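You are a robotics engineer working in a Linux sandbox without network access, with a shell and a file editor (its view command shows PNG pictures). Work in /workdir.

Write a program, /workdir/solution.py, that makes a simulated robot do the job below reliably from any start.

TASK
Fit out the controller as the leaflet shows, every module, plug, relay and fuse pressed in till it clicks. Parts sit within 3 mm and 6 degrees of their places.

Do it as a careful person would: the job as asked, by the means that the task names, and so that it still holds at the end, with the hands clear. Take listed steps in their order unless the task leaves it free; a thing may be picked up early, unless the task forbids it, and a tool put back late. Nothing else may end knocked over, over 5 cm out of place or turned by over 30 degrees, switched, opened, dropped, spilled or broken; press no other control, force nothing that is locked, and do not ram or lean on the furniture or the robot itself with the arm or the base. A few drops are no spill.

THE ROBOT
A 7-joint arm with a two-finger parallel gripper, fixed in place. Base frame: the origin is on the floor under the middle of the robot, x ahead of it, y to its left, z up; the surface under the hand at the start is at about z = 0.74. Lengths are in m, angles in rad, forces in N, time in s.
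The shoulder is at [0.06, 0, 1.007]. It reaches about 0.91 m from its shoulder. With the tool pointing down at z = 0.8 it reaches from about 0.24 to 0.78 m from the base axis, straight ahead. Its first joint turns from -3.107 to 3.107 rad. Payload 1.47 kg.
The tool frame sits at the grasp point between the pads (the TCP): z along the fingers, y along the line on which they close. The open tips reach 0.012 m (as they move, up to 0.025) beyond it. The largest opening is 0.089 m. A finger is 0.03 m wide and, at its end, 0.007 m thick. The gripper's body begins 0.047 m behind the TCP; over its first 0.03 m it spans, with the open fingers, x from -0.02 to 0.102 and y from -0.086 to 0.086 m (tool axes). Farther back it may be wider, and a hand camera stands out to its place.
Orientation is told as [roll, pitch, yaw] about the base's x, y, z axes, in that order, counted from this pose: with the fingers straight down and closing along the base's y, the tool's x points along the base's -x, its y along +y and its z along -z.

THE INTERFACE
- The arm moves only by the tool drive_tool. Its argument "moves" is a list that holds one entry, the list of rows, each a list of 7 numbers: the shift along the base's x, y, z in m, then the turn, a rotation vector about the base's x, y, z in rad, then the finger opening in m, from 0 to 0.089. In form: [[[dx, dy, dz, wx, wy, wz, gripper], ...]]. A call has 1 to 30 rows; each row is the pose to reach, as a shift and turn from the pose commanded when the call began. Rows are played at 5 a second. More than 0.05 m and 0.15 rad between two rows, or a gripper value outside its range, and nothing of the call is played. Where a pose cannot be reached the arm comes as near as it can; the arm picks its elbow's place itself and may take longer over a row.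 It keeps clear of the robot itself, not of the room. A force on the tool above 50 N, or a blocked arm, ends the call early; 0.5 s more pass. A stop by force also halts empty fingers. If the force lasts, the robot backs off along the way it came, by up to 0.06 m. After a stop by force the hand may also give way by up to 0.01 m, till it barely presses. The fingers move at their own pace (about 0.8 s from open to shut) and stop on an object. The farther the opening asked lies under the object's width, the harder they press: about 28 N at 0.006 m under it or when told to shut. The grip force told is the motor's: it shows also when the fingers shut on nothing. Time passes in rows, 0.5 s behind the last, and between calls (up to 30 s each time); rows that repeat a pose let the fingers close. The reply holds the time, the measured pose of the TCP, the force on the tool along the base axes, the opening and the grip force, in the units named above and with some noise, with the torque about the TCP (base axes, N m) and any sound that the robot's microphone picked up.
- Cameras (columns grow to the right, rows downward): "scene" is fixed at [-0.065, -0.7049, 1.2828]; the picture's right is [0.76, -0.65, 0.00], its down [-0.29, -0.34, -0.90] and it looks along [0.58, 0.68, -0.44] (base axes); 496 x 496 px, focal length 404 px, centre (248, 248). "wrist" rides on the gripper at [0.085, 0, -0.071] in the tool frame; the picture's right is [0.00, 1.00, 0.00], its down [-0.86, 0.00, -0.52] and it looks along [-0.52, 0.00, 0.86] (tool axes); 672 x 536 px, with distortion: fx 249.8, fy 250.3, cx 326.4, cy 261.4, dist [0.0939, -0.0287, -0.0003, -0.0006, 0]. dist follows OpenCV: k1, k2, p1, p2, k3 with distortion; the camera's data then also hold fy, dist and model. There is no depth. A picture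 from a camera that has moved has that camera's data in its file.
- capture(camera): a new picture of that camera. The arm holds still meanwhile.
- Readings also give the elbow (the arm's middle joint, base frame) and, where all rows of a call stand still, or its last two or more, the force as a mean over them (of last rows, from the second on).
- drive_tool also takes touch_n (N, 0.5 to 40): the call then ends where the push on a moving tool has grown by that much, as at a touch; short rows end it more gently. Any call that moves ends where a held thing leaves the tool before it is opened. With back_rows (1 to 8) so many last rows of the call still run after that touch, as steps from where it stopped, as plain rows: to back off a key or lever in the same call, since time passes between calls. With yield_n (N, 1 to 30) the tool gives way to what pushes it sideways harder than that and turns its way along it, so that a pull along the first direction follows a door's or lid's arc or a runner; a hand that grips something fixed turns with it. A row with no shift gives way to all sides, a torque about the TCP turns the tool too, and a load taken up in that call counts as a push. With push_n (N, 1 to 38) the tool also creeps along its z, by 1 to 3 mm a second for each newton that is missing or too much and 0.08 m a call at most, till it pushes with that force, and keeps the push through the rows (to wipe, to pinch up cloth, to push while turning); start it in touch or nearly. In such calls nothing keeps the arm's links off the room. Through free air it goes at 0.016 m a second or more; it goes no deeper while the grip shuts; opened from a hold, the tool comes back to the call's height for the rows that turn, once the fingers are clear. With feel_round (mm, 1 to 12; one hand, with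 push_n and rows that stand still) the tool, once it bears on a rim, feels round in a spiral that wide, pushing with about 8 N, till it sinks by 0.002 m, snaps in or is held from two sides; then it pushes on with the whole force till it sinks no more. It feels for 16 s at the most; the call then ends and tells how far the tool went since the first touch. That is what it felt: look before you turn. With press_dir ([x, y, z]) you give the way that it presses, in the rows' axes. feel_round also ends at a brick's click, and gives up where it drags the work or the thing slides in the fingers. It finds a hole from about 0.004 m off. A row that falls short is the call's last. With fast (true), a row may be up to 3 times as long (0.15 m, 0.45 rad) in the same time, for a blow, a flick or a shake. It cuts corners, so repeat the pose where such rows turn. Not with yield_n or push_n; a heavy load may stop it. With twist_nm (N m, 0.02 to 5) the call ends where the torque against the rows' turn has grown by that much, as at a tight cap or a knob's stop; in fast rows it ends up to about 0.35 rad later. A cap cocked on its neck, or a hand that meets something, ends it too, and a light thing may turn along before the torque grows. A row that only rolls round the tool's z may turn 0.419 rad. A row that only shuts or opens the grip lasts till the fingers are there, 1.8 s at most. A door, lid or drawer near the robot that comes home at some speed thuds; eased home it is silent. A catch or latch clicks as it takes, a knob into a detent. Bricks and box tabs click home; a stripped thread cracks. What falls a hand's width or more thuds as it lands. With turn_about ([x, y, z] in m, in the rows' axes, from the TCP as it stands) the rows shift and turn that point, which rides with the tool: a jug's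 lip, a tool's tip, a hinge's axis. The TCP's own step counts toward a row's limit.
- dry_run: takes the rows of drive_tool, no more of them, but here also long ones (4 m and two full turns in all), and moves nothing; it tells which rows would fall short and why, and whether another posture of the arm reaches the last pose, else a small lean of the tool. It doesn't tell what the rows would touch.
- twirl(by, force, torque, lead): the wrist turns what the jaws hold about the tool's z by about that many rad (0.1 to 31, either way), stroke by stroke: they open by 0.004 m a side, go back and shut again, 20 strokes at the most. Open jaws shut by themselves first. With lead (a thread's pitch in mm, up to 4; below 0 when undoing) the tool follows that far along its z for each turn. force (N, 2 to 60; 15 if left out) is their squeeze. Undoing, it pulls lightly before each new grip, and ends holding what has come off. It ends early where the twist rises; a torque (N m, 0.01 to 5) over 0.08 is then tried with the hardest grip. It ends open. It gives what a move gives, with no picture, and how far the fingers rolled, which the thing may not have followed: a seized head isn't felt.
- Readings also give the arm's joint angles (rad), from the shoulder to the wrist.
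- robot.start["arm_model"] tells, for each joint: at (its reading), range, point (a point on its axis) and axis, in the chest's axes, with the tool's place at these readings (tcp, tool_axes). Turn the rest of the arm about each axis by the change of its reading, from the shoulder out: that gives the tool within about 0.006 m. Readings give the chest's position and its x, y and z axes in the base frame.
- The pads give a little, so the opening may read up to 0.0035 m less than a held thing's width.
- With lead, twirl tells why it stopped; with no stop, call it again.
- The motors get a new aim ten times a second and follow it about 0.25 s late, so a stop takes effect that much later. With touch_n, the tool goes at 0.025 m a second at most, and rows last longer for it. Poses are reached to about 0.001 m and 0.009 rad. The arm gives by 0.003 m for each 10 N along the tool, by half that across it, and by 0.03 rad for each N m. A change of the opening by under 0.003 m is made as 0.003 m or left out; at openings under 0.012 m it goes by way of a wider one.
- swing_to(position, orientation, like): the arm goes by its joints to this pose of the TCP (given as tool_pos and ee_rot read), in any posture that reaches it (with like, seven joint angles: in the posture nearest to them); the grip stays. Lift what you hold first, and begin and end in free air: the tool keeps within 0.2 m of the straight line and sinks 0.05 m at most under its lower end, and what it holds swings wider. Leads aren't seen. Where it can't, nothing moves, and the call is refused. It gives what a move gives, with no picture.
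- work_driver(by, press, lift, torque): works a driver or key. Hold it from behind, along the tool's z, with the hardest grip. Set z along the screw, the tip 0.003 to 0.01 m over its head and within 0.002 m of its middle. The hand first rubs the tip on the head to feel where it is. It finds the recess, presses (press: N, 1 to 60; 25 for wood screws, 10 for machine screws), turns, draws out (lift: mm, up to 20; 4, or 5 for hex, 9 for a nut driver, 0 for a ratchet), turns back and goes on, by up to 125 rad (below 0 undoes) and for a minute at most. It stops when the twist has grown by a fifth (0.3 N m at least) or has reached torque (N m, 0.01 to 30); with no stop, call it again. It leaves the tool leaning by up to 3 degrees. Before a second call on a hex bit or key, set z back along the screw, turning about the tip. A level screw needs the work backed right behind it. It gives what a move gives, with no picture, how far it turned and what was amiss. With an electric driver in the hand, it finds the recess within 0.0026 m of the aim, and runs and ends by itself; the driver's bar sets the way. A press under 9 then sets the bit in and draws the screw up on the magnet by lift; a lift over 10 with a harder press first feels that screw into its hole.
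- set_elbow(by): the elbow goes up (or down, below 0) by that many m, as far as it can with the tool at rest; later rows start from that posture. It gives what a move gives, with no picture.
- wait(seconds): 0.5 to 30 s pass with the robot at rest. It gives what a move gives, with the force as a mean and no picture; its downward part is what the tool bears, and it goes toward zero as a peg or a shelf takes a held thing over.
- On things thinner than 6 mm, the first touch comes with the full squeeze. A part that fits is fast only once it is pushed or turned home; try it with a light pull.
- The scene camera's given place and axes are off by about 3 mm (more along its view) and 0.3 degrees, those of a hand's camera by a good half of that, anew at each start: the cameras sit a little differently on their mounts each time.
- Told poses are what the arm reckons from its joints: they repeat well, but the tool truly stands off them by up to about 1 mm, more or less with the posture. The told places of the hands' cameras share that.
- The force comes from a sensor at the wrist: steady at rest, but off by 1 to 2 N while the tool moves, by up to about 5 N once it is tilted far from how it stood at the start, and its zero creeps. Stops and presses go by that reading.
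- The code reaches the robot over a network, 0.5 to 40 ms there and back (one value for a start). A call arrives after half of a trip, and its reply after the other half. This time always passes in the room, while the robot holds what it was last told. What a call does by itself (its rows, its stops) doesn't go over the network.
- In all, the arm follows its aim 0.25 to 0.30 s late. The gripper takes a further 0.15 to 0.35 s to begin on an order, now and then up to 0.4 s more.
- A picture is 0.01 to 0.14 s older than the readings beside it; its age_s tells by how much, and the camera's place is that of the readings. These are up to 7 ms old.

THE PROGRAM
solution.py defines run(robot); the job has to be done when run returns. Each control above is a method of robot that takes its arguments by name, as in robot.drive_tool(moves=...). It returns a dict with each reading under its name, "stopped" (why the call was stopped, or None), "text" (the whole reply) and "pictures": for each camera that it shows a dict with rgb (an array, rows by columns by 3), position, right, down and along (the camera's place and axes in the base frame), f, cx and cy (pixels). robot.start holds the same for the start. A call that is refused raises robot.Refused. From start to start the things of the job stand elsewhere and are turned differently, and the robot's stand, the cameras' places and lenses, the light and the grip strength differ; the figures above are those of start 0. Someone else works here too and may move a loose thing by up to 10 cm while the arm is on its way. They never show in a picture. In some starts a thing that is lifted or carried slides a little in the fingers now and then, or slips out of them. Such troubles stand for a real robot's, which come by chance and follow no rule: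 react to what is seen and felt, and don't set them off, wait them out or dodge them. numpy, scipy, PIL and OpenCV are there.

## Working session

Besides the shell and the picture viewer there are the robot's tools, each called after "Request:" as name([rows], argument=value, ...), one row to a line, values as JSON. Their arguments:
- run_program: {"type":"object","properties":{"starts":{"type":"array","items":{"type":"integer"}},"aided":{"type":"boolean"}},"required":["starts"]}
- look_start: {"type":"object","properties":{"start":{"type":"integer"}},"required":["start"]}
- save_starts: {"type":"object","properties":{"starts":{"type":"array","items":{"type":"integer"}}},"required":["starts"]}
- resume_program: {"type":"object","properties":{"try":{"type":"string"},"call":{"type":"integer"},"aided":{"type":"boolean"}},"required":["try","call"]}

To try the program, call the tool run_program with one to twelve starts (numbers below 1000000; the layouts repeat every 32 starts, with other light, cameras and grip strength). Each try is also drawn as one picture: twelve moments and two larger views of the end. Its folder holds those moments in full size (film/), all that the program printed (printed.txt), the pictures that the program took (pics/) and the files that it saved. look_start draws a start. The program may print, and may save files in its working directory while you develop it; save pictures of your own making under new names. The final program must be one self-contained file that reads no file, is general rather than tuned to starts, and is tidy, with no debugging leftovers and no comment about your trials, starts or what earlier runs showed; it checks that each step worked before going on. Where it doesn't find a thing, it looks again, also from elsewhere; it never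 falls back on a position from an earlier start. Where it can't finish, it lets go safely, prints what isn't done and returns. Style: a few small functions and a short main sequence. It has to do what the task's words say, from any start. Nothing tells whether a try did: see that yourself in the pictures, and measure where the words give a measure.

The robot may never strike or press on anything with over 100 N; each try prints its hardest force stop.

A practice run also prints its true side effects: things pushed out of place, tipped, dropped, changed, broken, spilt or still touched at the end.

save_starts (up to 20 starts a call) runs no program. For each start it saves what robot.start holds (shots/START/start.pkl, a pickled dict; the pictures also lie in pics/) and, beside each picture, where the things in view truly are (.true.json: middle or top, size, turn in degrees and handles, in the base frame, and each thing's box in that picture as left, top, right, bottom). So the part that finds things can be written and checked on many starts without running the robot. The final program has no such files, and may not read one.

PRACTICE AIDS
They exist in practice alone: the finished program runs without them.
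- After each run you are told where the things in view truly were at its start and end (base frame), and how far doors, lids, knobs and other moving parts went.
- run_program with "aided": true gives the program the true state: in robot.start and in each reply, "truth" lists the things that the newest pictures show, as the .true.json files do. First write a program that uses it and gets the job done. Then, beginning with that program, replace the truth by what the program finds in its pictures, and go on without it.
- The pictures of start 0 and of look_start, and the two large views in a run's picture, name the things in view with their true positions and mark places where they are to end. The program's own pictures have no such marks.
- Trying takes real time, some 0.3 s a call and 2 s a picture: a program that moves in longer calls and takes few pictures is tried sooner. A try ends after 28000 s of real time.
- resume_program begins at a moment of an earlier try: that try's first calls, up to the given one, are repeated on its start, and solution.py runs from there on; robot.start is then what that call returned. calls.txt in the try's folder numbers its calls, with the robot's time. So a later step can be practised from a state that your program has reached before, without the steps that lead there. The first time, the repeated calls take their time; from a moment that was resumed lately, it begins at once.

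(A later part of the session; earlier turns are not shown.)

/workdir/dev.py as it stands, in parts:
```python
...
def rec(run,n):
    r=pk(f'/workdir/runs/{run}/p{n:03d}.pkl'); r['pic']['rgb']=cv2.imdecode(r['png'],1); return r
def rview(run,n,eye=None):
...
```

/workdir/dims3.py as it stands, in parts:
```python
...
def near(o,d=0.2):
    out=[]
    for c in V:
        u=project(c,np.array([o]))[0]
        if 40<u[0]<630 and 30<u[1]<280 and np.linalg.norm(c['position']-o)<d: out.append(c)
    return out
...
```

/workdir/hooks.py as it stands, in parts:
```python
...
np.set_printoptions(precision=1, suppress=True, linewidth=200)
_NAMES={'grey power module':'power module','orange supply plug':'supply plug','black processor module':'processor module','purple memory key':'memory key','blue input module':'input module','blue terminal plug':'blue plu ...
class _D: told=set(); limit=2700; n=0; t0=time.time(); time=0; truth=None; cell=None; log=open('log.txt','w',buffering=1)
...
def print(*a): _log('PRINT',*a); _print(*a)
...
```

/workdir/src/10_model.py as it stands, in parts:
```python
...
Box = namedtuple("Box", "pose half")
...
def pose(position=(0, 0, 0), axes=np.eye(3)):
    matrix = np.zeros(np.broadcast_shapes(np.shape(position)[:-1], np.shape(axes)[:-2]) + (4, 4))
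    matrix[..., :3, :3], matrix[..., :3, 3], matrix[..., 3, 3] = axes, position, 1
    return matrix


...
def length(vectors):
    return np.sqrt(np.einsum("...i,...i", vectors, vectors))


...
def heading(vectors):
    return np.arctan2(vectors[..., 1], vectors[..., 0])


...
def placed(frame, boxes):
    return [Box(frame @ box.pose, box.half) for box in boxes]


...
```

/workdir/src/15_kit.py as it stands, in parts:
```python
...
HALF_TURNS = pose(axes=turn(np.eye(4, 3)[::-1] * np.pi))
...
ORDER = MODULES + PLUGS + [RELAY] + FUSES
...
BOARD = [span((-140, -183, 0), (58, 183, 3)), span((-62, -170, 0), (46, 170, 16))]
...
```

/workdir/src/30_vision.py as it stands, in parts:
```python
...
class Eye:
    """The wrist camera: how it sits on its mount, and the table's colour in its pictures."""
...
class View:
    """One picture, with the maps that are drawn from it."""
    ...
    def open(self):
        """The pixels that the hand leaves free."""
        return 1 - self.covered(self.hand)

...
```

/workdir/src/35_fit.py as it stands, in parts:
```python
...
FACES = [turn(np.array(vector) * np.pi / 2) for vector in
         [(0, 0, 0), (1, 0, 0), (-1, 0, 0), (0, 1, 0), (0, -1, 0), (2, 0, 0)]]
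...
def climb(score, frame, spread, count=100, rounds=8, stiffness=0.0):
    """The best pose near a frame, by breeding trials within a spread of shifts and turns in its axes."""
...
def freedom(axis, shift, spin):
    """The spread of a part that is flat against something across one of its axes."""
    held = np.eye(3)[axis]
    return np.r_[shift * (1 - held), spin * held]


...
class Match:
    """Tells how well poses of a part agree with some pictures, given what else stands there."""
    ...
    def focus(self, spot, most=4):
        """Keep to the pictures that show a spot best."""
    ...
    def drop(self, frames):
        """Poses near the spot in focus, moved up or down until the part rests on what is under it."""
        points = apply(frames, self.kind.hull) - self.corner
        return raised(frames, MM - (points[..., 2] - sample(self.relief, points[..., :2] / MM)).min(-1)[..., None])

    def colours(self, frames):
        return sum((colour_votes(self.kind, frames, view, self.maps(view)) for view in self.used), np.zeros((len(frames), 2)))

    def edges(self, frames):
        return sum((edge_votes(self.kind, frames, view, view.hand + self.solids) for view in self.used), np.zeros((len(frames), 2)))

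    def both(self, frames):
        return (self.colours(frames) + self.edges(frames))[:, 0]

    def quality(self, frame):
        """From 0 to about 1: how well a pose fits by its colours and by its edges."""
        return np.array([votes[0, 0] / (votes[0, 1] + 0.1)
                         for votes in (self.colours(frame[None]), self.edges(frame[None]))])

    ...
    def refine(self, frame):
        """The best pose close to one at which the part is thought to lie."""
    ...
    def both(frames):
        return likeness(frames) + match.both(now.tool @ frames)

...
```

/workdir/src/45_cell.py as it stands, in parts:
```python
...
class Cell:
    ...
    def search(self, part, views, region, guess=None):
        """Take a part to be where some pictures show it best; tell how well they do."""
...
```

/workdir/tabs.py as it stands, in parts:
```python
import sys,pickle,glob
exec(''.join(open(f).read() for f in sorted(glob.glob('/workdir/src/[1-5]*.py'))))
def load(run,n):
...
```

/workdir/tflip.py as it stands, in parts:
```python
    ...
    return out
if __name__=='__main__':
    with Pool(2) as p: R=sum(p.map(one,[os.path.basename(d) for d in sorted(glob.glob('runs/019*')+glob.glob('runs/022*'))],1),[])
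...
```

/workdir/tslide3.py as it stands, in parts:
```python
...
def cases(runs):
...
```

```bash
cd /workdir && rm -rf runs/*/pics; grep -A150 "green plug: it slipped" runs/033_start193/log.txt | grep -v "refine [^g]\|fell short" | cut -c1-215 | head -48; echo ...;  grep "MOVE green\|PRINT\|find green" runs/033_start193/log.txt | tail -22 | cut -c1-200
```

```text
[625|783|p54] PRINT green plug: it slipped out of the fingers
[626|784|p54]  EXAMINE green plug lost
[640|795|p57]  find green plug [55, 56, 57] region [0.464, 0.028, 0.228] 0.74 [394.1  24.1 753. ] yaw171 up[-0.0, -0.0, -1.0]  ERR[ 1.1 -0.9  0. ] dyaw-180 tilt180
[640|795|p57]   refine green plug [0.77, 0.71] moved [-0.   0.   0.2]  ERR[ 1.1 -0.9  0.2] dyaw0 tilt180 
[640|796|p57]  EXAMINE green plug doubtful
[658|808|p60]  find green plug [58, 59, 60] region [0.394, 0.024, 0.048] 0.62 [393.9  24.1 753. ] yaw171 up[0.0, 0.0, 1.0]  ERR[ 0.9 -0.9  0. ] dyaw-180 tilt180
[658|808|p60]   refine green plug [0.75, 0.51] moved [0.  0.  0.2]  ERR[ 0.9 -0.9  0.2] dyaw0 tilt180 
[658|808|p60] MOVE green plug seat from [393.9  24.1 753.2] yaw-9 up[0.0, 0.0, 1.0] axis 1  lean 0 twist 0.2 tip [-0.  0. -2.]
[665|814|p61]   refine green plug [0.82, 0.6] moved [ 0.3 -0.2 -0.3]  ERR[ 1.2 -1.  -0.1] dyaw-1 tilt180 
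[671|818|p62]   held (array([-0.1, -0.6, -0. ]), [0.71, 0.4], ' ERR[ 1.1 -0.7 -0.1] dyaw0 tilt180')
[671|818|p62]   gripped 0.0161 27.3
[678|825|p63]   slide 1.0 [-0.  0.  0.] [ 0.   0.2 -0. ]  ERR[ 0.5 -0.3 -0.6] dyaw-0 tilt180
[699|845|p63]   press {'feel_round': 5} snaps 0 went [-2.1  1.5 -4.2] [ 4.2 -2.5  1. ]
[703|849|p64]   slide 1.0 [-0.5  0.  -0.3] [ 0.  0. -0.]  ERR[ 0.6 -1.3 -0.6] dyaw0 tilt180
[712|855|p64]   press {'feel_round': 5} snaps 0 went [-2.1  0.5 -8.6] [1.1 1.4 2.4]
[715|859|p65]   slide 1.0 [-0.7  0.  -0.6] [-0.  -0.2  0. ]  ERR[-0.3 -1.4 -0.8] dyaw0 tilt180
[721|864|p65]   press {'feel_round': 5} snaps 0 went [-0.8  0.7 -4.9] [1.1 0.9 2.3]
[724|866|p66]   slide 1.0 [-0.7  0.1 -0.6] [-0.  -0.3  0. ]  ERR[-0.4 -1.4 -0.7] dyaw0 tilt180
[730|872|p66]   press {'feel_round': 5} snaps 0 went [-0.8  0.5 -5.4] [1.3 0.4 1. ]
[733|875|p67]   slide 1.0 [-0.5  0.1 -0.3] [-0.  -0.2  0. ]  ERR[ 0.8 -0.9 -0.8] dyaw0 tilt180
[740|880|p67]   press {'feel_round': 5} snaps 0 went [-1.2  0.3 -5.7] [0.6 1.1 2.5]
[742|883|p68]   slide 1.0 [-0.7  0.  -0.5] [-0.  -0.4  0. ]  ERR[-0.3 -0.6 -0.2] dyaw0 tilt180
[748|889|p68]   press {'feel_round': 5} snaps 0 went [-0.8  0.3 -6.2] [1.2 1.2 2.4]
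[754|896|p69]   slide 1.0 [-0.1  0.  -3.4] [ 0.  0. -0.]  ERR[ 0.5 -0.6  0.5] dyaw0 tilt180
[760|902|p69] PRINT green plug: it does not snap home
[761|903|p69]  EXAMINE green plug doubtful
[776|917|p72]  find green plug [70, 71, 72] region [0.394, 0.023, 0.048] 0.61 [395.3  22.9 753. ] yaw-9 up[0.0, 0.0, 1.0]  ERR[ 0.3 -1.1  0. ] dyaw1 tilt180
[776|917|p72]   refine green plug [0.76, 0.5] moved [0.1 0.1 0.2]  ERR[ 0.3 -1.   0.2] dyaw1 tilt180 
[776|917|p72] MOVE green plug seat from [395.3  23.  753.2] yaw-9 up[0.0, 0.0, 1.0] axis 1  lean 0 twist 0.2 tip [-0.  0. -2.]
[784|923|p73]   refine green plug [0.83, 0.61] moved [ 0.4  0.1 -0.2]  ERR[ 0.7 -1.  -0.1] dyaw0 tilt180 
[789|928|p74]   held (array([-0.1, -0.6,  0. ]), [0.73, 0.39], ' ERR[ 0.6 -0.6 -0.1] dyaw0 tilt180')
[789|928|p74]   gripped 0.0161 27.8
[796|937|p75]   slide 1.0 [-0.1 -0.  -0.1] [ 0.  -0.1 -0. ]  ERR[ 0.4 -0.6 -0.2] dyaw-0 tilt180
[818|965|p75]   press {'feel_round': 5} snaps 0 went [-1.8  0.5 -3.5] [ 3.4 -2.5  2.1]
[822|969|p76]   slide 1.0 [-0.1  0.  -0.1] [-0.  0.  0.]  ERR[ 0.7 -1.2 -0.4] dyaw-0 tilt179
[831|981|p76]   press {'feel_round': 5} snaps 0 went [-1.2  1.6 -9. ] [0.6 0.1 2.9]
[834|985|p77]   slide 1.0 [-0.7  0.  -0.5] [ 0.  -0.2 -0. ]  ERR[ 0.5 -1.2 -0.6] dyaw0 tilt180
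[843|993|p77]   press {'feel_round': 5} snaps 0 went [-1.1  0.9 -5. ] [2.  0.4 2. ]
[846|997|p78]   slide 1.0 [-0.2 -0.  -0.1] [ 0.  -0.1 -0. ]  ERR[ 0.1 -0.7 -0.5] dyaw-0 tilt180
[856|1007|p78]   press {'feel_round': 5} snaps 0 went [-1.   0.6 -4.6] [1.  0.7 2. ]
[859|1010|p79]   slide 1.0 [-0.5 -0.  -0.3] [ 0.  -0.1 -0. ]  ERR[ 0.1 -0.8 -0.8] dyaw0 tilt180
[865|1015|p79]   press {'feel_round': 5} snaps 0 went [-0.8  0.8 -4.8] [0.6 0.1 1.8]
[868|1019|p80]   slide 1.0 [-0.5  0.  -0.3] [ 0.  -0.3 -0. ]  ERR[-0.  -0.7 -0.6] dyaw0 tilt180
[890|1047|p80]   press {'feel_round': 5} snaps 0 went [-1.8  2.  -4.6] [ 3.9 -3.4  1.7]
[896|1054|p81]   slide 1.0 [-0.4 -0.1 -1.6] [-0.   0.1  0. ]  ERR[-0.2 -0.8 -0.2] dyaw0 tilt180
[904|1061|p81] PRINT green plug: it does not snap home
[905|1061|p81]  EXAMINE green plug doubtful
[920|1077|p84]  find green plug [82, 83, 84] region [0.396, 0.023, 0.048] 0.61 [397.1  22.3 753. ] yaw-9 up[0.0, 0.0, 1.0]  ERR[ 0.1 -0.7  0. ] dyaw1 tilt180
...
[1126|1326|p105] PRINT green plug: it does not snap home
[1142|1341|p108]  find green plug [106, 107, 108] region [0.398, 0.022, 0.048] 0.62 [399.9  21.  753. ] yaw-9 up[0.0, 0.0, 1.0]  ERR[ 0.9 -1.   0. ] dyaw1 tilt180
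[1142|1341|p108] MOVE green plug seat from [399.8  21.1 753.1] yaw-9 up[0.0, 0.0, 1.0] axis 1  lean 0 twist 0.2 tip [-0.  0. -2.]
[1255|1501|p117] PRINT green plug: it does not snap home
[1271|1517|p120]  find green plug [118, 119, 120] region [0.4, 0.02, 0.048] 0.61 [400.4  20.3 753. ] yaw-10 up[0.0, 0.0, 1.0]  ERR[ 0.4 -0.7  0. ] dyaw0 tilt180
[1271|1518|p120] MOVE green plug seat from [400.4  20.3 753. ] yaw-10 up[0.0, 0.0, 1.0] axis 1  lean 0 twist 0.2 tip [-0.  0. -2.]
[1389|1650|p129] PRINT green plug: it does not snap home
[1405|1662|p132]  find green plug [130, 131, 132] region [0.4, 0.02, 0.048] 0.63 [401.6  19.8 753. ] yaw169 up[0.0, 0.0, 1.0] 
[1405|1662|p132] MOVE green plug seat from [401.7  19.8 753. ] yaw-11 up[0.0, 0.0, 1.0] axis 1  lean 0 twist 0.2 tip [-0.  0. -2.]
[1496|1774|p141] PRINT green plug: it does not snap home
[1512|1788|p144]  find green plug [142, 143, 144] region [0.402, 0.02, 0.048] 0.63 [402.3  19.  753. ] yaw-10 up[0.0, 0.0, 1.0]  ERR[0.3 0.  0. ] dyaw-0 tilt180
[1512|1788|p144] MOVE green plug seat from [402.3  19.  753.2] yaw-10 up[0.0, 0.0, 1.0] axis 1  lean 0 twist 0.2 tip [-0.  0. -2.]
[1599|1906|p153] PRINT green plug: it does not snap home
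[1615|1922|p156]  find green plug [154, 155, 156] region [0.403, 0.019, 0.045] 0.62 [403.5  18.6 753. ] yaw170 up[0.0, 0.0, 1.0]  ERR[ 0.5 -0.4  0. ] dyaw-179 tilt180
[1615|1923|p156] MOVE green plug seat from [403.6  18.7 753.2] yaw-10 up[0.0, 0.0, 1.0] axis 1  lean 0 twist 0.2 tip [-0.  0. -2.]
[1631|1934|p158] PRINT green plug: it slipped out of the fingers
[1647|1952|p161]  find green plug [159, 160, 161] region [0.589, -0.154, 0.255] 0.68 [ 571.2 -153.   757.9] yaw104 up[0.0, 0.0, 1.0]  ERR[ 0.2 -1.  -0.1] dyaw-2 tilt0
[1670|1978|p164]  find green plug [162, 163, 164] region [0.571, -0.153, 0.045] 0.7 [ 571.1 -152.8  757.9] yaw-76 up[0.0, 0.0, 1.0]  ERR[ 0.1 -0.8 -0.1] dyaw179 tilt0
[1670|1994|p164] MOVE green plug to [380. 460. 753.] yaw-9 up[0.0, 0.0, 1.0] from [ 571.3 -152.8  757.8] yaw-74 up[0.0, 0.0, 1.0] axis 0 SKEW lean 5 twist -0.4 tip [1.5 7.6 2.7]
[1734|2030|p170]  find green plug [168, 169, 170] region [0.38, 0.46, 0.045] 0.74 [384.6 469.1 753. ] yaw161 up[0.0, 0.0, 1.0]  ERR[ 0.6 -0.9  0. ] dyaw1 tilt0
[1734|2030|p170] MOVE green plug seat from [384.6 469.  753.2] yaw-19 up[0.0, 0.0, 1.0] axis 1  lean 0 twist 1.3 tip [-0.  0. -2.]
[2121|2407|p200] PRINT All parts are fitted.
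```

```bash
cd /workdir && cat > tud.py <<'EOF'
import sys,pickle,glob,time
exec(''.join(open(f).read() for f in sorted(glob.glob('/workdir/src/[1-5]*.py'))))
np.set_printoptions(precision=2,suppress=True,linewidth=200)
def load(run,n):
    d=pickle.load(open(f'/workdir/runs/{run}/p{n:03d}.pkl','rb')); pic=dict(d['pic']); pic['rgb']=cv2.imdecode(d['png'],1); return d,pic
KINDS={k.name:k for k in ORDER}
def setup(run,ns,name,near=None):
    d,pic=load(run,ns[-1]); eye=Eye(pic,d['tool']); eye.mount=d['mount']; eye.table=d['table']; eye.to_tool=d['to_tool']
    V=[View(eye,load(run,n)[1],load(run,n)[0]['gap']) for n in ns]
    me=[i for i,(n,P,s) in enumerate(d['parts']) if n==name and s not in('seated',) and P is not None]
    me=min(me,key=lambda i:0 if near is None else length(d['parts'][i][1][:2,3]-near[:2]))
    solids=[b for i,(n,P,s) in enumerate(d['parts']) if i!=me and s in('sure','doubtful','seated') for b in placed(P,KINDS[n].bulk)]
    return Match(KINDS[name],V,solids,placed(d['board'],BOARD),[Box(*b) for b in d['leaflet']]),d['parts'][me][1],d
if __name__=='__main__':
    m,G,d=setup('033_start193',[58,59,60],'green plug')
    m.focus(G[:3,3]); print(G)
    for h in HALF_TURNS:
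        f=m.refine(G@h); print(f[2,:3],m.quality(f),m.both(f[None]),m.colours(f[None]),m.edges(f[None]))
    spot=G[:3,3]
    for face in FACES:
        upward=np.abs(face[2]).argmax()
        v,f=climb(lambda fr:m.colours(m.drop(fr))[:,0],pose(spot,face),freedom(upward,0.2*0.036,2.0),126,7); f=m.drop(f)
        print(face[2],round(v,3),f[:3,3]*1000,np.degrees(heading(f[:3,0])))
EOF
python3 tud.py
```

```text
[[ 0.99 -0.15  0.    0.39]
 [-0.15 -0.99 -0.    0.02]
 [ 0.    0.   -1.    0.75]
 [ 0.    0.    0.    1.  ]]
[ 0.  0. -1.] [0.76 0.7 ] [3.63] [[1.8  2.29]] [[1.82 2.5 ]]
[-0. -0. -1.] [0.76 0.7 ] [3.63] [[1.8  2.29]] [[1.82 2.5 ]]
[0. 0. 1.] [0.75 0.51] [3.55] [[1.8  2.29]] [[1.75 3.34]]
[ 0. -0.  1.] [0.75 0.51] [3.55] [[1.8  2.29]] [[1.75 3.34]]
[0. 0. 1.] 1.824 [394.28  23.61 753.  ] -8.198548700444892
[0. 1. 0.] 1.119 [395.72  25.29 748.  ] 169.4577594984907
[-0. -1.  0.] 1.102 [393.69  25.6  748.  ] -11.318049865259011
[-1.  0.  0.] 1.396 [396.29  25.26 758.  ] 0.0
[1. 0. 0.] 1.4 [396.28  25.11 758.  ] 0.0
[ 0.  0. -1.] 1.822 [394.33  23.51 753.  ] 172.22307798976263
```

```bash
cd /workdir && cat > tud2.py <<'EOF'
from tud import *
import re
NAMES={'orange supply plug':'supply plug','blue terminal plug':'blue plug','red terminal plug':'red plug','yellow terminal plug':'yellow plug','green terminal plug':'green plug'}
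seen=set(); cases=[]
for f in sorted(glob.glob('runs/02[2457]_*/log.txt')+glob.glob('runs/03[023]_*/log.txt')):
    run=f.split('/')[1]; k=0
    for l in open(f):
        m=re.search(r'find (\w+ plug|\d A fuse) \[([\d, ]+)\] region \[.*?, .*?, (.*?)\] ([\d.]+) \[(.*?)\] yaw(\S+) up\[(.*?)\]',l)
        if m and m[2].count(',')==2 and float(m[3])<0.06:
            if run=='033_start193':
                k+=1
                if 2<k<9: continue
            cases.append((run,eval('['+m[2]+']'),m[1],float(m[4]),np.array(m[5].split(),float)/1000,float(m[6]),eval('['+m[7]+']')))
print(len(cases)); out=[]
for run,ns,name,w,p,yaw,up in cases:
    try:
        d2,_=load(run,ns[-1]+1)
    except Exception: continue
    m,G,d=setup(run,ns,name,p)
    P=[P for n,P,s in d2['parts'] if n==name][0]
    ts=[t for t in d['truth'] if NAMES.get(t['name'])==name or ('fuse' in t['name'] and name[:3] in t['name'])]
    m.focus(P[:3,3]); a=m.refine(P); b=m.refine(P@HALF_TURNS[2]); 
    if b[2,2]>a[2,2]+0.5: a,b=b,a
    ea,eb=m.edges(a[None])[0],m.edges(b[None])[0]; va,vb=m.both(a[None])[0],m.both(b[None])[0]
    print(run[:12],name,'tilt',ts[0]['tilt'] if ts else None,'up',round(a[2,2],1),'rel',round((va-vb)/va,3),'edges',ea,eb,'q',m.quality(a),m.quality(b),flush=True)
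print({t['name'] for t in d['truth']})
EOF
timeout 550 python3 tud2.py
```

```text
50
022_start46 yellow plug tilt 0 up 1.0 rel 0.223 edges [3.21 3.88] [2.04 3.05] q [0.85 0.81] [0.85 0.65]
024_start71 yellow plug tilt 90 up 0.0 rel 0.211 edges [3.26 3.72] [1.92 3.54] q [0.95 0.85] [0.95 0.53]
024_start71 yellow plug tilt 0 up 1.0 rel 0.209 edges [2.97 3.3 ] [1.96 2.47] q [0.8  0.87] [0.8  0.76]
024_start73 supply plug tilt 0 up 1.0 rel 0.172 edges [2.67 3.31] [1.92 2.59] q [0.75 0.78] [0.75 0.71]
024_start76 yellow plug tilt 0 up 1.0 rel 0.253 edges [3.58 3.83] [2.16 3.  ] q [0.84 0.91] [0.84 0.69]
025_start102 supply plug tilt 180 up 1.0 rel -0.094 edges [1.89 3.78] [2.24 3.07] q [0.78 0.49] [0.79 0.71]
025_start102 supply plug tilt 90 up 0.0 rel 0.053 edges [2.26 2.78] [2.06 2.54] q [0.83 0.79] [0.82 0.78]
025_start102 supply plug tilt 0 up 1.0 rel 0.174 edges [2.73 3.32] [2.  2.6] q [0.68 0.8 ] [0.67 0.74]
025_start102 4 A fuse tilt None up 1.0 rel 0.138 edges [3.06 4.1 ] [2.63 3.32] q [0.61 0.73] [0.53 0.77]
025_start104 blue plug tilt 180 up 1.0 rel -0.033 edges [1.79 3.56] [1.91 2.73] q [0.91 0.49] [0.91 0.68]
025_start104 blue plug tilt 90 up 0.0 rel 0.186 edges [3.26 3.35] [2.14 3.35] q [0.85 0.95] [0.85 0.62]
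025_start104 blue plug tilt 90 up -0.0 rel 0.201 edges [3.29 3.37] [2.08 3.27] q [0.86 0.95] [0.86 0.62]
025_start104 blue plug tilt 0 up 1.0 rel 0.226 edges [3.18 3.63] [2.11 2.8 ] q [0.65 0.85] [0.65 0.73]
025_start75 1 A fuse tilt None up 1.0 rel 0.182 edges [2.83 4.38] [2.38 3.6 ] q [0.59 0.63] [0.46 0.64]
025_start75 1 A fuse tilt None up -0.0 rel 0.039 edges [2.76 3.56] [2.68 3.55] q [0.62 0.75] [0.58 0.73]
025_start75 1 A fuse tilt None up 1.0 rel 0.205 edges [2.46 3.76] [1.96 2.98] q [0.74 0.64] [0.59 0.64]
025_start79 1 A fuse tilt None up 1.0 rel 0.248 edges [2.38 3.6 ] [1.91 2.82] q [0.42 0.64] [0.26 0.65]
025_start98 1 A fuse tilt None up 1.0 rel 0.238 edges [2.44 3.63] [1.94 2.85] q [0.43 0.65] [0.29 0.66]
027_start109 1 A fuse tilt None up 1.0 rel 0.23 edges [2.52 3.64] [2.01 2.86] q [0.47 0.67] [0.32 0.68]
027_start128 yellow plug tilt 0 up 1.0 rel 0.237 edges [3.55 3.83] [2.22 2.99] q [0.84 0.9 ] [0.84 0.72]
030_start134 supply plug tilt 0 up 1.0 rel 0.189 edges [3.18 3.71] [2.3  2.99] q [0.66 0.83] [0.66 0.74]
030_start137 supply plug tilt 0 up 1.0 rel 0.154 edges [2.31 3.44] [1.7  2.72] q [0.71 0.65] [0.71 0.6 ]
030_start139 supply plug tilt 0 up 1.0 rel 0.211 edges [2.86 3.24] [1.92 2.53] q [0.74 0.86] [0.74 0.73]
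030_start139 4 A fuse tilt None up -0.0 rel 0.008 edges [3.18 4.23] [3.2  4.38] q [0.91 0.73] [0.89 0.71]
030_start139 4 A fuse tilt None up -0.0 rel 0.035 edges [3.11 3.59] [2.95 3.33] q [0.85 0.84] [0.84 0.86]
030_start139 4 A fuse tilt None up 1.0 rel 0.165 edges [2.72 3.91] [2.24 3.12] q [0.64 0.68] [0.55 0.69]
030_start141 1 A fuse tilt None up 1.0 rel 0.278 edges [2.18 3.54] [1.66 2.76] q [0.39 0.6 ] [0.24 0.58]
030_start142 yellow plug tilt 0 up 1.0 rel 0.227 edges [2.75 3.06] [1.71 2.22] q [0.82 0.87] [0.81 0.74]
032_start143 1 A fuse tilt None up 1.0 rel 0.282 edges [2.47 3.48] [1.94 2.7 ] q [0.35 0.69] [0.17 0.69]
032_start165 red plug tilt 90 up -0.0 rel 0.164 edges [3.04 3.37] [2.07 3.31] q [0.92 0.88] [0.92 0.61]
032_start165 red plug tilt 90 up 0.0 rel 0.157 edges [3.01 3.33] [2.06 3.34] q [0.92 0.88] [0.93 0.6 ]
032_start165 red plug tilt 0 up 1.0 rel 0.194 edges [2.67 3.39] [1.76 2.55] q [0.86 0.77] [0.86 0.67]
032_start166 2 A fuse tilt None up 0.7 rel -0.045 edges [3.1  5.07] [3.08 4.3 ] q [0.84 0.6 ] [0.93 0.7 ]
032_start166 2 A fuse tilt None up -0.0 rel 0.002 edges [2.75 3.35] [2.75 3.34] q [0.88 0.8 ] [0.88 0.8 ]
032_start166 2 A fuse tilt None up 1.0 rel 0.13 edges [2.74 4.05] [2.25 3.27] q [0.67 0.66] [0.64 0.67]
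032_start166 4 A fuse tilt None up -0.2 rel -0.025 edges [2.65 3.83] [2.8  4.09] q [0.9  0.67] [0.89 0.67]
032_start166 4 A fuse tilt None up 0.0 rel -0.0 edges [2.84 3.43] [2.81 3.3 ] q [0.71 0.8 ] [0.72 0.82]
032_start166 4 A fuse tilt None up -0.0 rel 0.065 edges [2.75 3.35] [2.57 3.09] q [0.65 0.8 ] [0.61 0.81]
032_start166 4 A fuse tilt None up 1.0 rel 0.16 edges [2.86 4.25] [2.37 3.46] q [0.63 0.66] [0.55 0.66]
033_start172 2 A fuse tilt None up 1.0 rel 0.16 edges [1.8  3.34] [1.28 2.56] q [0.65 0.52] [0.66 0.48]
033_start173 1 A fuse tilt None up 1.0 rel 0.278 edges [2.43 3.62] [1.87 2.83] q [0.38 0.65] [0.22 0.64]
033_start175 1 A fuse tilt None up 1.0 rel 0.304 edges [2.54 3.66] [1.99 2.88] q [0.3  0.68] [0.1  0.67]
033_start193 green plug tilt 180 up 1.0 rel -0.021 edges [1.75 3.34] [1.82 2.5 ] q [0.75 0.51] [0.75 0.7 ]
033_start193 green plug tilt 180 up 1.0 rel -0.019 edges [1.73 3.35] [1.79 2.52] q [0.75 0.5 ] [0.76 0.68]
033_start193 green plug tilt 180 up 1.0 rel -0.021 edges [1.75 3.35] [1.83 2.52] q [0.76 0.51] [0.76 0.7 ]
033_start193 green plug tilt 0 up 1.0 rel 0.276 edges [2.48 3.53] [1.34 2.52] q [0.76 0.68] [0.76 0.51]
033_start193 green plug tilt 0 up 1.0 rel 0.265 edges [3.1  3.97] [1.78 3.14] q [0.72 0.76] [0.72 0.55]
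033_start195 2 A fuse tilt None up 0.0 rel -0.001 edges [2.28 3.72] [2.23 3.62] q [0.89 0.6 ] [0.91 0.6 ]
033_start195 2 A fuse tilt None up -0.0 rel 0.009 edges [2.31 3.43] [2.29 3.4 ] q [0.9  0.65] [0.9  0.65]
033_start195 2 A fuse tilt None up 1.0 rel 0.137 edges [2.43 3.88] [1.93 3.1 ] q [0.63 0.61] [0.62 0.6 ]
{'grey power module', 'plug-in relay', 'blue input module', 'red output module', 'red terminal plug', 'black processor module', 'orange supply plug', 'blue terminal plug', 'green bus module', 'green terminal plug', 'yellow analogue module', 'purple memory key', 'yellow terminal plug'}
```

```bash
cd /workdir && wc -l src/* && cat src/35_fit.py
```

```text
  153 src/10_model.py
   79 src/15_kit.py
  156 src/20_arm.py
  161 src/30_vision.py
  327 src/35_fit.py
  171 src/40_plan.py
  183 src/45_cell.py
  173 src/50_main.py
 1403 total
# ---------------------------------------------------------------- fitting poses to pictures

FACES = [turn(np.array(vector) * np.pi / 2) for vector in
         [(0, 0, 0), (1, 0, 0), (-1, 0, 0), (0, 1, 0), (0, -1, 0), (2, 0, 0)]]
NEUTRAL = ("white", "grey", "black", "amber")
TALLY = np.float32([[1, 1], [-1, 1]]) / 255


def skin_points(kind):
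    """Points spread over a part's faces, their normals scaled by their share, and their colours."""
    step, points, normals = np.sqrt(kind.size @ np.roll(kind.size, 1)) / 10, [], []
    for axis, side in itertools.product(range(3), (-1, 1)):
        counts = np.maximum(np.round(kind.size / step), 1)
        ticks = [(np.arange(n) + 0.5) / n - 0.5 for n in counts]
        ticks[axis] = [side / 2]
        face = grid(*ticks) * kind.size
        points.append(face)
        normals.append(np.tile(np.eye(3)[axis] * side / kind.size[axis] / len(face), (len(face), 1)))
    points, normals = np.vstack(points), np.vstack(normals)
    colours = np.full(len(points), kind.colour, object)
    for colour, box in kind.marks:
        colours[outside(points, box) < 0.05 * MM] = colour
    points[colours == "coil", 1] *= 0.35
    return points, normals * 4 / np.abs(normals).sum(), colours


def hull_points(box):
    """Points that lie 1 mm under a box's faces."""
    ticks = grid(*[np.linspace(-1, 1, int(half / 0.002) + 1) for half in box.half])
    return apply(box.pose, ticks[np.abs(ticks).max(1) == 1] * (box.half - MM))


def edge_points(kind):
    """Points on the edges of a part and of its marks, with tangents and the normals of the faces that meet."""
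    step, rows = kind.size.sum() / 30, []
    for k, box in enumerate([Box(pose(), kind.size / 2 - 0.3 * MM)] + [box for _, box in kind.marks]):
        for axis, first, second in itertools.product(range(3), (-1, 1), (-1, 1)):
            along, one, two = np.eye(3)[axis], np.eye(3)[axis - 1] * first, np.eye(3)[axis - 2] * second
            count = round(2 * box.half[axis] / step / (1 if k == 0 else 1.5))
            for share in (np.arange(count) + 0.5) / count * 2 - 1:
                point = box.pose[:3, 3] + (along * share + one + two) * box.half
                excess = np.abs(point) - kind.size / 2
                host = np.sign(point) * (excess == excess.max())
                if k == 0 or excess.max() > 0.05 * MM:
                    rows.append((point, along, one, two) if k == 0 else (point, along, unit(host), unit(host)))
    return np.transpose(rows, (1, 0, 2))


def facing(local, points, normals):
    """How squarely faces turn to the camera, for each pose of a part in the camera's frame."""
    eyes = -(local[:, None, :3, 3] @ local[:, :3, :3])[:, 0]
    return (eyes @ normals.T - (points * normals).sum(1)) / length(eyes)[:, None]


def colour_votes(kind, frames, view, maps):
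    """For each pose, how far the colours agree with it, and how much of the part could be seen."""
    local, votes = inverse(view.camera) @ frames, np.zeros((len(frames), 2))
    for colour, image in maps.items():
        points, normals = (values[kind.skin[2] == colour] for values in kind.skin[:2])
        weights = np.maximum(facing(local, points, normals), 0)
        votes += (weights[:, None] @ sample(image, view.eye.project(apply(local, points))))[:, 0]
    return votes @ TALLY


def edge_votes(kind, frames, view, blockers):
    """For each pose, how well the picture's edges lie on the part's, and how many could be seen."""
    free = ~hidden(view.camera[:3, 3], apply(frames[0], kind.outline[0]), blockers)
    points, tangents, ones, twos = kind.outline[:, free]
    local = inverse(view.camera) @ frames
    squarely = np.maximum(facing(local, points, ones), facing(local, points, twos))
    weights = ramp(squarely, 0.15, 0.35) / (0.4 * len(free))
    expected = np.where((ones == twos).all(1), 0.25, 0.5)
    moments = np.cross(local[:, :3, 3:], local[:, :3, :3], axis=1)
    x, y = np.swapaxes(local[:, :2, :3] @ np.cross(points, tangents).T + moments[:, :2] @ tangents.T, 0, 1)
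    xx, xy, yy, inside = np.moveaxis(view.slopes_at(view.eye.project(apply(local, points))), -1, 0)
    strength = np.sqrt(np.abs(xx * x * x + xy * x * y + yy * y * y) / (x * x + y * y + 1e-12))
    return np.stack([(weights * (2 * strength - expected * inside)).sum(1), (weights * inside).sum(1)], -1)


def climb(score, frame, spread, count=100, rounds=8, stiffness=0.0):
    """The best pose near a frame, by breeding trials within a spread of shifts and turns in its axes."""
    steps = RANDOM.normal(size=(count, 6)) * (np.arange(count) > 0)[:, None]
    for _ in range(rounds):
        frames = frame @ pose(steps[:, :3] * spread[:3], turn(steps[:, 3:] * spread[3:]))
        values = score(frames) - stiffness * (steps ** 2 * (spread > 0)).sum(1)
        order = np.argsort(-values)[:count // 7]
        a, b, c = steps[order[RANDOM.integers(len(order), size=(3, count - len(order)))]]
        mixed = a + (b - c) * RANDOM.uniform(0.1, 0.8, (len(a), 1)) * RANDOM.uniform(0.5, 1.5, a.shape)
        steps = np.vstack([steps[order], mixed])
    return values[order[0]], frames[order[0]]


def freedom(axis, shift, spin):
    """The spread of a part that is flat against something across one of its axes."""
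    held = np.eye(3)[axis]
    return np.r_[shift * (1 - held), spin * held]


def resting(kind, spot, axes):
    """The pose of a part that lies on the table at a spot with those axes."""
    corners = np.vstack([apply(box.pose, grid(*np.outer(box.half, (-1, 1)))) for box in kind.bulk])
    return pose((spot[0], spot[1], TABLE - (corners @ axes[2]).min()), axes)


class Match:
    """Tells how well poses of a part agree with some pictures, given what else stands there."""

    def __init__(self, kind, views, parts, board=(), leaflet=()):
        self.kind, self.views, self.solids = kind, views, list(parts) + list(board) + list(leaflet)
        self.parts, self.board, self.leaflet, self.used, self.cache = parts, board, leaflet, views, {}

    def maps(self, view):
        """For each of the part's colours, the votes for it and against it in what nothing else explains."""
        if view not in self.cache:
            free = view.open * (1 - view.covered(self.parts, MM)) * 127.5
            own = view.on_table * (1 - 0.6 * view.covered(self.leaflet))
            plain = np.minimum(own, 1 - 0.6 * view.covered(self.board[:2], 5 * MM))
            self.cache[view] = {}
            for name in set(self.kind.skin[2]) - {None}:
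                evidence = np.clip(view.colour(name), -1, plain if name in NEUTRAL else own)
                self.cache[view][name] = np.uint8(np.dstack([free * (1 + evidence), free * (1 - evidence)]) + 0.5)
        return self.cache[view]

    def focus(self, spot, most=4):
        """Keep to the pictures that show a spot best."""
        worth = [sample(view.open, view.project(spot + grid(*[(-0.015, 0.015)] * 3))).mean() ** 2
                 / length(view.camera[:3, 3] - spot) for view in self.views]
        self.used = [self.views[k] for k in np.argsort(worth)[::-1][:most] if worth[k] > 0.1]
        self.corner, ticks = np.r_[spot[:2] - 0.1, TABLE], np.arange(200) * MM
        ground = self.corner + grid(ticks, ticks, [0])
        self.relief = np.float32(10 - 10 * first_hits(ground.mean(0) + UP * 10, ground, self.solids)).reshape(200, 200).T

    def drop(self, frames):
        """Poses near the spot in focus, moved up or down until the part rests on what is under it."""
        points = apply(frames, self.kind.hull) - self.corner
        return raised(frames, MM - (points[..., 2] - sample(self.relief, points[..., :2] / MM)).min(-1)[..., None])

    def colours(self, frames):
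        return sum((colour_votes(self.kind, frames, view, self.maps(view)) for view in self.used), np.zeros((len(frames), 2)))

    def edges(self, frames):
        return sum((edge_votes(self.kind, frames, view, view.hand + self.solids) for view in self.used), np.zeros((len(frames), 2)))

    def both(self, frames):
        return (self.colours(frames) + self.edges(frames))[:, 0]

    def quality(self, frame):
        """From 0 to about 1: how well a pose fits by its colours and by its edges."""
        return np.array([votes[0, 0] / (votes[0, 1] + 0.1)
                         for votes in (self.colours(frame[None]), self.edges(frame[None]))])

    def worth(self, frame):
        return np.sqrt(np.prod(np.maximum(self.quality(frame), 0)))

    def refine(self, frame):
        """The best pose close to one at which the part is thought to lie."""
        axis = np.abs(frame[2, :3]).argmax()
        spread = freedom(axis, 0.002, 0.06) + np.eye(6)[axis] * 0.4 * MM
        if abs(frame[2, axis]) < 0.999:
            spread = np.repeat([0.0015, 0.04], 3)
        frame = climb(self.both, frame, spread, 84, 8, 0.004)[1]
        return climb(lambda frames: self.edges(frames)[:, 0], frame, spread / 3, 56, 6, 0.004)[1]


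def likely_spots(match, region):
    """The places in a region at which the pictures show most of a part's colours, off the board and on it."""
    kind, ground = match.kind, region * (1, 1, 0) + UP * TABLE
    on_board, in_front = outside(ground, match.board[0]) < 0.02, outside(ground, match.leaflet[1]) > 0
    for names in [("white", "coil", "black"), ("coil",), ("amber",)] if kind is RELAY else [(kind.colour,)]:
        maps = (np.max([match.maps(view)[name] @ TALLY for name in names], 0) for view in match.views)
        evidence, count = sum(sample(blur(np.maximum(image, -0.3), 220 * kind.size.min()), view.project(region))
                              for view, image in zip(match.views, maps)).T
        votes = in_front * evidence / (count + 1) - (region[:, 2] - TABLE)
        for zone in (~on_board, on_board, ~on_board) * 3:
            best = np.argmax(votes * zone)
            if votes[best] * zone[best] > 0:
                yield region[best]
                votes[length((region - region[best])[:, :2]) < 0.6 * kind.size.max() + 0.005] = -9


def settled_at(match, spot, tilt):
    """The best of the ways in which a part could rest near a spot, flat or with some tilt: (value, pose)."""
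    kind, effort, rough, fine = match.kind, 2 if tilt else 1, [], []

    def search(votes, frame, shift, spin, tilt, count):
        upward = np.abs(frame[2, :3]).argmax()
        spread = freedom(upward, shift, spin) + np.r_[0, 0, 0, 1 - np.eye(3)[upward]] * tilt
        value, frame = climb(lambda frames: votes(match.drop(frames)), frame, spread, count * effort, 7 * effort)
        return value, match.drop(frame)

    for face in FACES:
        rough.append(search(lambda frames: match.colours(frames)[:, 0], pose(spot, face), 0.2 * kind.size.max(), 2.0, tilt, 126))
    rough.sort(key=lambda entry: -entry[0])
    for value, frame in rough[:4]:
        if value >= rough[0][0] - 0.25 * abs(rough[0][0]):
            for half in HALF_TURNS if tilt else (pose(), pose(axes=turn(frame[2, :3] * np.pi))):
                value, twin = search(match.both, frame @ half, 0.0015, 0.08, tilt / 5, 56)
                fine.append((value + 0.03 * abs(value) * (twin[2, 2] > 0.5), twin))
    return max(fine, key=lambda entry: entry[0])


def find_part(match, region, guess=None):
    """How well and at what pose the pictures best show a part in a region."""
    found = [(0, None, None)]
    for spot in likely_spots(match, region):
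        match.focus(spot)
        frame = settled_at(match, spot, 0)[1]
        found.append((match.worth(frame), frame, spot))
        if found[-1][0] > 0.48 and clearance(frame[None], match.kind.bulk, match.solids)[0] > 0.003:
            return found[-1][:2]
    for _, _, spot in sorted(found[1:], key=lambda entry: -entry[0])[:2]:
        match.focus(spot)
        frame = match.refine(settled_at(match, spot, 0.5)[1])
        found.append((match.worth(frame) - 0.03, frame, spot))
    if guess is not None:
        match.focus(guess[:3, 3])
        frame = match.refine(guess)
        found.append((match.worth(frame) - 0.03, frame, None))
    return max(found, key=lambda entry: entry[0])[:2]


def find_held(match, frame, axis):
    """The pose in the hand of a part that the fingers have just shut on; None if it is not where it was."""
    tool, shifts = match.views[0].tool, np.arange(-100, 101) * 0.25 * MM
    held = inverse(tool) @ frame
    square = turn(np.cross(held[:3, axis] * np.sign(held[1, axis]), (0, 1, 0)))
    held = pose(held[:3, 3] * (1, 0, 1), square @ held[:3, :3])
    frames = pose(np.outer(shifts, unit(np.cross(UP, tool[:3, 1])))) @ tool @ held
    best = np.argmax(match.both(frames) - 0.12 * np.tanh(np.abs(shifts) / 0.003))
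    return inverse(tool) @ frames[best] if abs(shifts[best]) < 0.005 else None


def follow_slide(kind, held, axis, before, now):
    """The pose in the hand at which a part looks as it did in an earlier picture."""
    frame = before.tool @ held
    points = np.clip(RANDOM.uniform(-0.62, 0.62, (6000, 3)), -0.5, 0.5) * kind.size
    points = points[~hidden(before.camera[:3, 3], apply(frame, points * 1.01), before.hand + placed(frame, kind.bulk))]
    looks = before.slopes_at(before.project(apply(frame, points)))
    points, looks = points[looks[:, 3] == 1], looks[looks[:, 3] == 1, :3] * (1, 0.5, 1)

    def likeness(frames):
        seen = now.slopes_at(now.project(apply(now.tool @ frames, points)))[..., :3] * (1, 0.5, 1)
        return 2 * (seen * looks).sum((1, 2)) / ((seen ** 2).sum((1, 2)) + (looks ** 2).sum())

    def both(frames):
        return likeness(frames) + match.both(now.tool @ frames)

    spread = freedom(axis, 1.2 * MM + 3 * MM * np.abs(frame[2, :3]), 0.025) + np.eye(6)[axis] * 0.15 * MM
    value, near = climb(likeness, held, spread, 280, 12, 0.012)
    if value > 0.6:
        return near
    match, lower = Match(kind, [now], []), inverse(before.tool) @ raised(frame, -0.008)
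    value, far = climb(both, lower, spread * np.repeat([2, 6], 3), 560, 16, 0.01)
    return far if value > both(near[None])[0] + 0.2 else near


def find_board(view):
    """The pose at which the board's rows of contacts lie best on the picture's, and how well they do."""
    rows = np.vstack([row[[0, len(row) // 2, -1]] for row in CONTACTS])
    points = np.stack([rows + (0, side, 0) for side in (0, -0.012, 0.012)])

    def score(frames, image):
        on, left, right = np.moveaxis(sample(image, view.project(apply(frames[:, None], points))), 1, 0)
        return np.tanh((on - np.maximum(left, right)) / 0.1).mean(1)

    x, y, yaw = grid(np.arange(0.45, 0.85, 0.012), np.arange(-0.2, 0.2, 0.005), np.arange(-8, 9) * 0.05).T
    frames = pose(np.c_[x, y, np.full(len(x), TABLE)], turn(np.outer(yaw, UP)))
    soft, sharp = blur(view.gold, 3), blur(view.gold, 1.5)
    values = np.concatenate([score(batch, soft) for batch in np.array_split(frames, 20)])
    return max((climb(lambda frames: score(frames, sharp), frame, freedom(2, 0.004, 0.02))
                for frame in frames[np.argsort(-values)[:5]]), key=lambda entry: entry[0])


def sight_contacts(view, board):
    """For each row of contacts that a picture shows in full: its middle on the board, and its pixel."""
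    blockers, step = view.hand + placed(board, BOARD[2:]), 0.2 * MM
    for row in CONTACTS:
        middle, reach = row.mean(0), row[-1, 0] - row[:, 0].mean() + 4 * MM
        ends = apply(board, row[[0, -1]] + grid((-MM, MM), (-5 * MM, 5 * MM), [0])[:, None]).reshape(-1, 3)
        if hidden(view.camera[:3, 3], ends, blockers).any() or sample(view.open, view.project(ends)).min() < 1:
            continue
        along, across = np.arange(-reach - 7 * MM, reach + 7 * MM, step), np.arange(-70, 71) * step
        patch = sample(view.gold, view.project(apply(board, middle + grid(along, across, [0]))))
        stripes = np.outer(np.abs(along[:, None] + middle[0] - row[:, 0]).min(1) < MM, np.abs(across) < 4.5 * MM)
        scores = cv2.matchTemplate(patch.reshape(stripes.shape), blur(stripes.astype(np.float32), 3)[35:-35, 35:-35],
                                   cv2.TM_CCOEFF_NORMED)
        if scores.max() > 0.65 and length(view.camera[:3, 3] - ends[0]) < 0.26:
            shift = (np.array(np.unravel_index(scores.argmax(), scores.shape)) - 35) * step
            yield middle, view.project(apply(board, (middle + np.r_[shift, 0])[None]))[0]


def calibrate(eye, views, board):
    """Fit the board's pose and the camera's mount together to the contacts. Returns the board's pose."""
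    sightings = [(view, *sighting) for view in views for sighting in sight_contacts(view, board)]
    if len(sightings) < 12:
        raise Trouble("the board's contacts are not seen well")
    doubt = np.array([10, 10, 0.5, 30, 2, 2, 2, 4, 4, 4]) * MM

    def misfit(unknowns):
        change = unknowns * doubt
        eye.mount, frame = pose(change[4:7], turn(change[7:])), board @ pose(change[:3], turn(UP * change[3]))
        errors = [view.project(apply(frame, point[None]))[0] - pixel for view, point, pixel in sightings]
        return np.r_[np.ravel(errors) / 0.4, unknowns], frame

    best = least_squares(lambda unknowns: misfit(unknowns)[0], np.zeros(10), loss="cauchy", f_scale=2)
    return misfit(best.x)[1]


def find_leaflet(views, board):
    """The pose of the leaflet's foot at which its rim parts paper from table best, and how well it does."""
    rim = np.vstack([grid([0], np.linspace(-0.2, 0.2, 24), [0]), grid([0], (-0.21, 0.21), np.linspace(0.01, 0.2, 14))])
    inward = np.where(rim[:, 2:] == 0, UP, -np.sign(rim) * (0, 1, 0))
    masks = [view.open * (1 - view.covered(placed(board, BOARD))) for view in views]
    maps = [np.dstack([view.colour("paper") * mask, mask]) for view, mask in zip(views, masks)]

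    def contrast(frames, step):
        points = apply((frames @ LEAN)[:, None], np.stack([rim + inward * step, rim - inward * step]))
        seen = np.array([sample(image, view.project(points)) for view, image in zip(views, maps)])
        inner, outer = seen[:, :, 0], seen[:, :, 1]
        return (inner[..., 0] * outer[..., 1] - outer[..., 0] * inner[..., 1]).sum((0, 2)) / (2 * len(rim))

    offsets = grid(np.arange(0.07, 0.26, 0.01), np.arange(-0.2, 0.2, 0.01), [0], np.arange(-3, 4) * 0.07)
    frames = board @ pose(offsets[:, :3], turn(offsets[:, 3:] * UP))
    frame = frames[np.argmax(contrast(frames, 0.012))]
    for step in (0.006, 0.003):
        value, frame = climb(lambda frames: contrast(frames, step), frame, freedom(2, step, 4 * step))
    return value, frame
```

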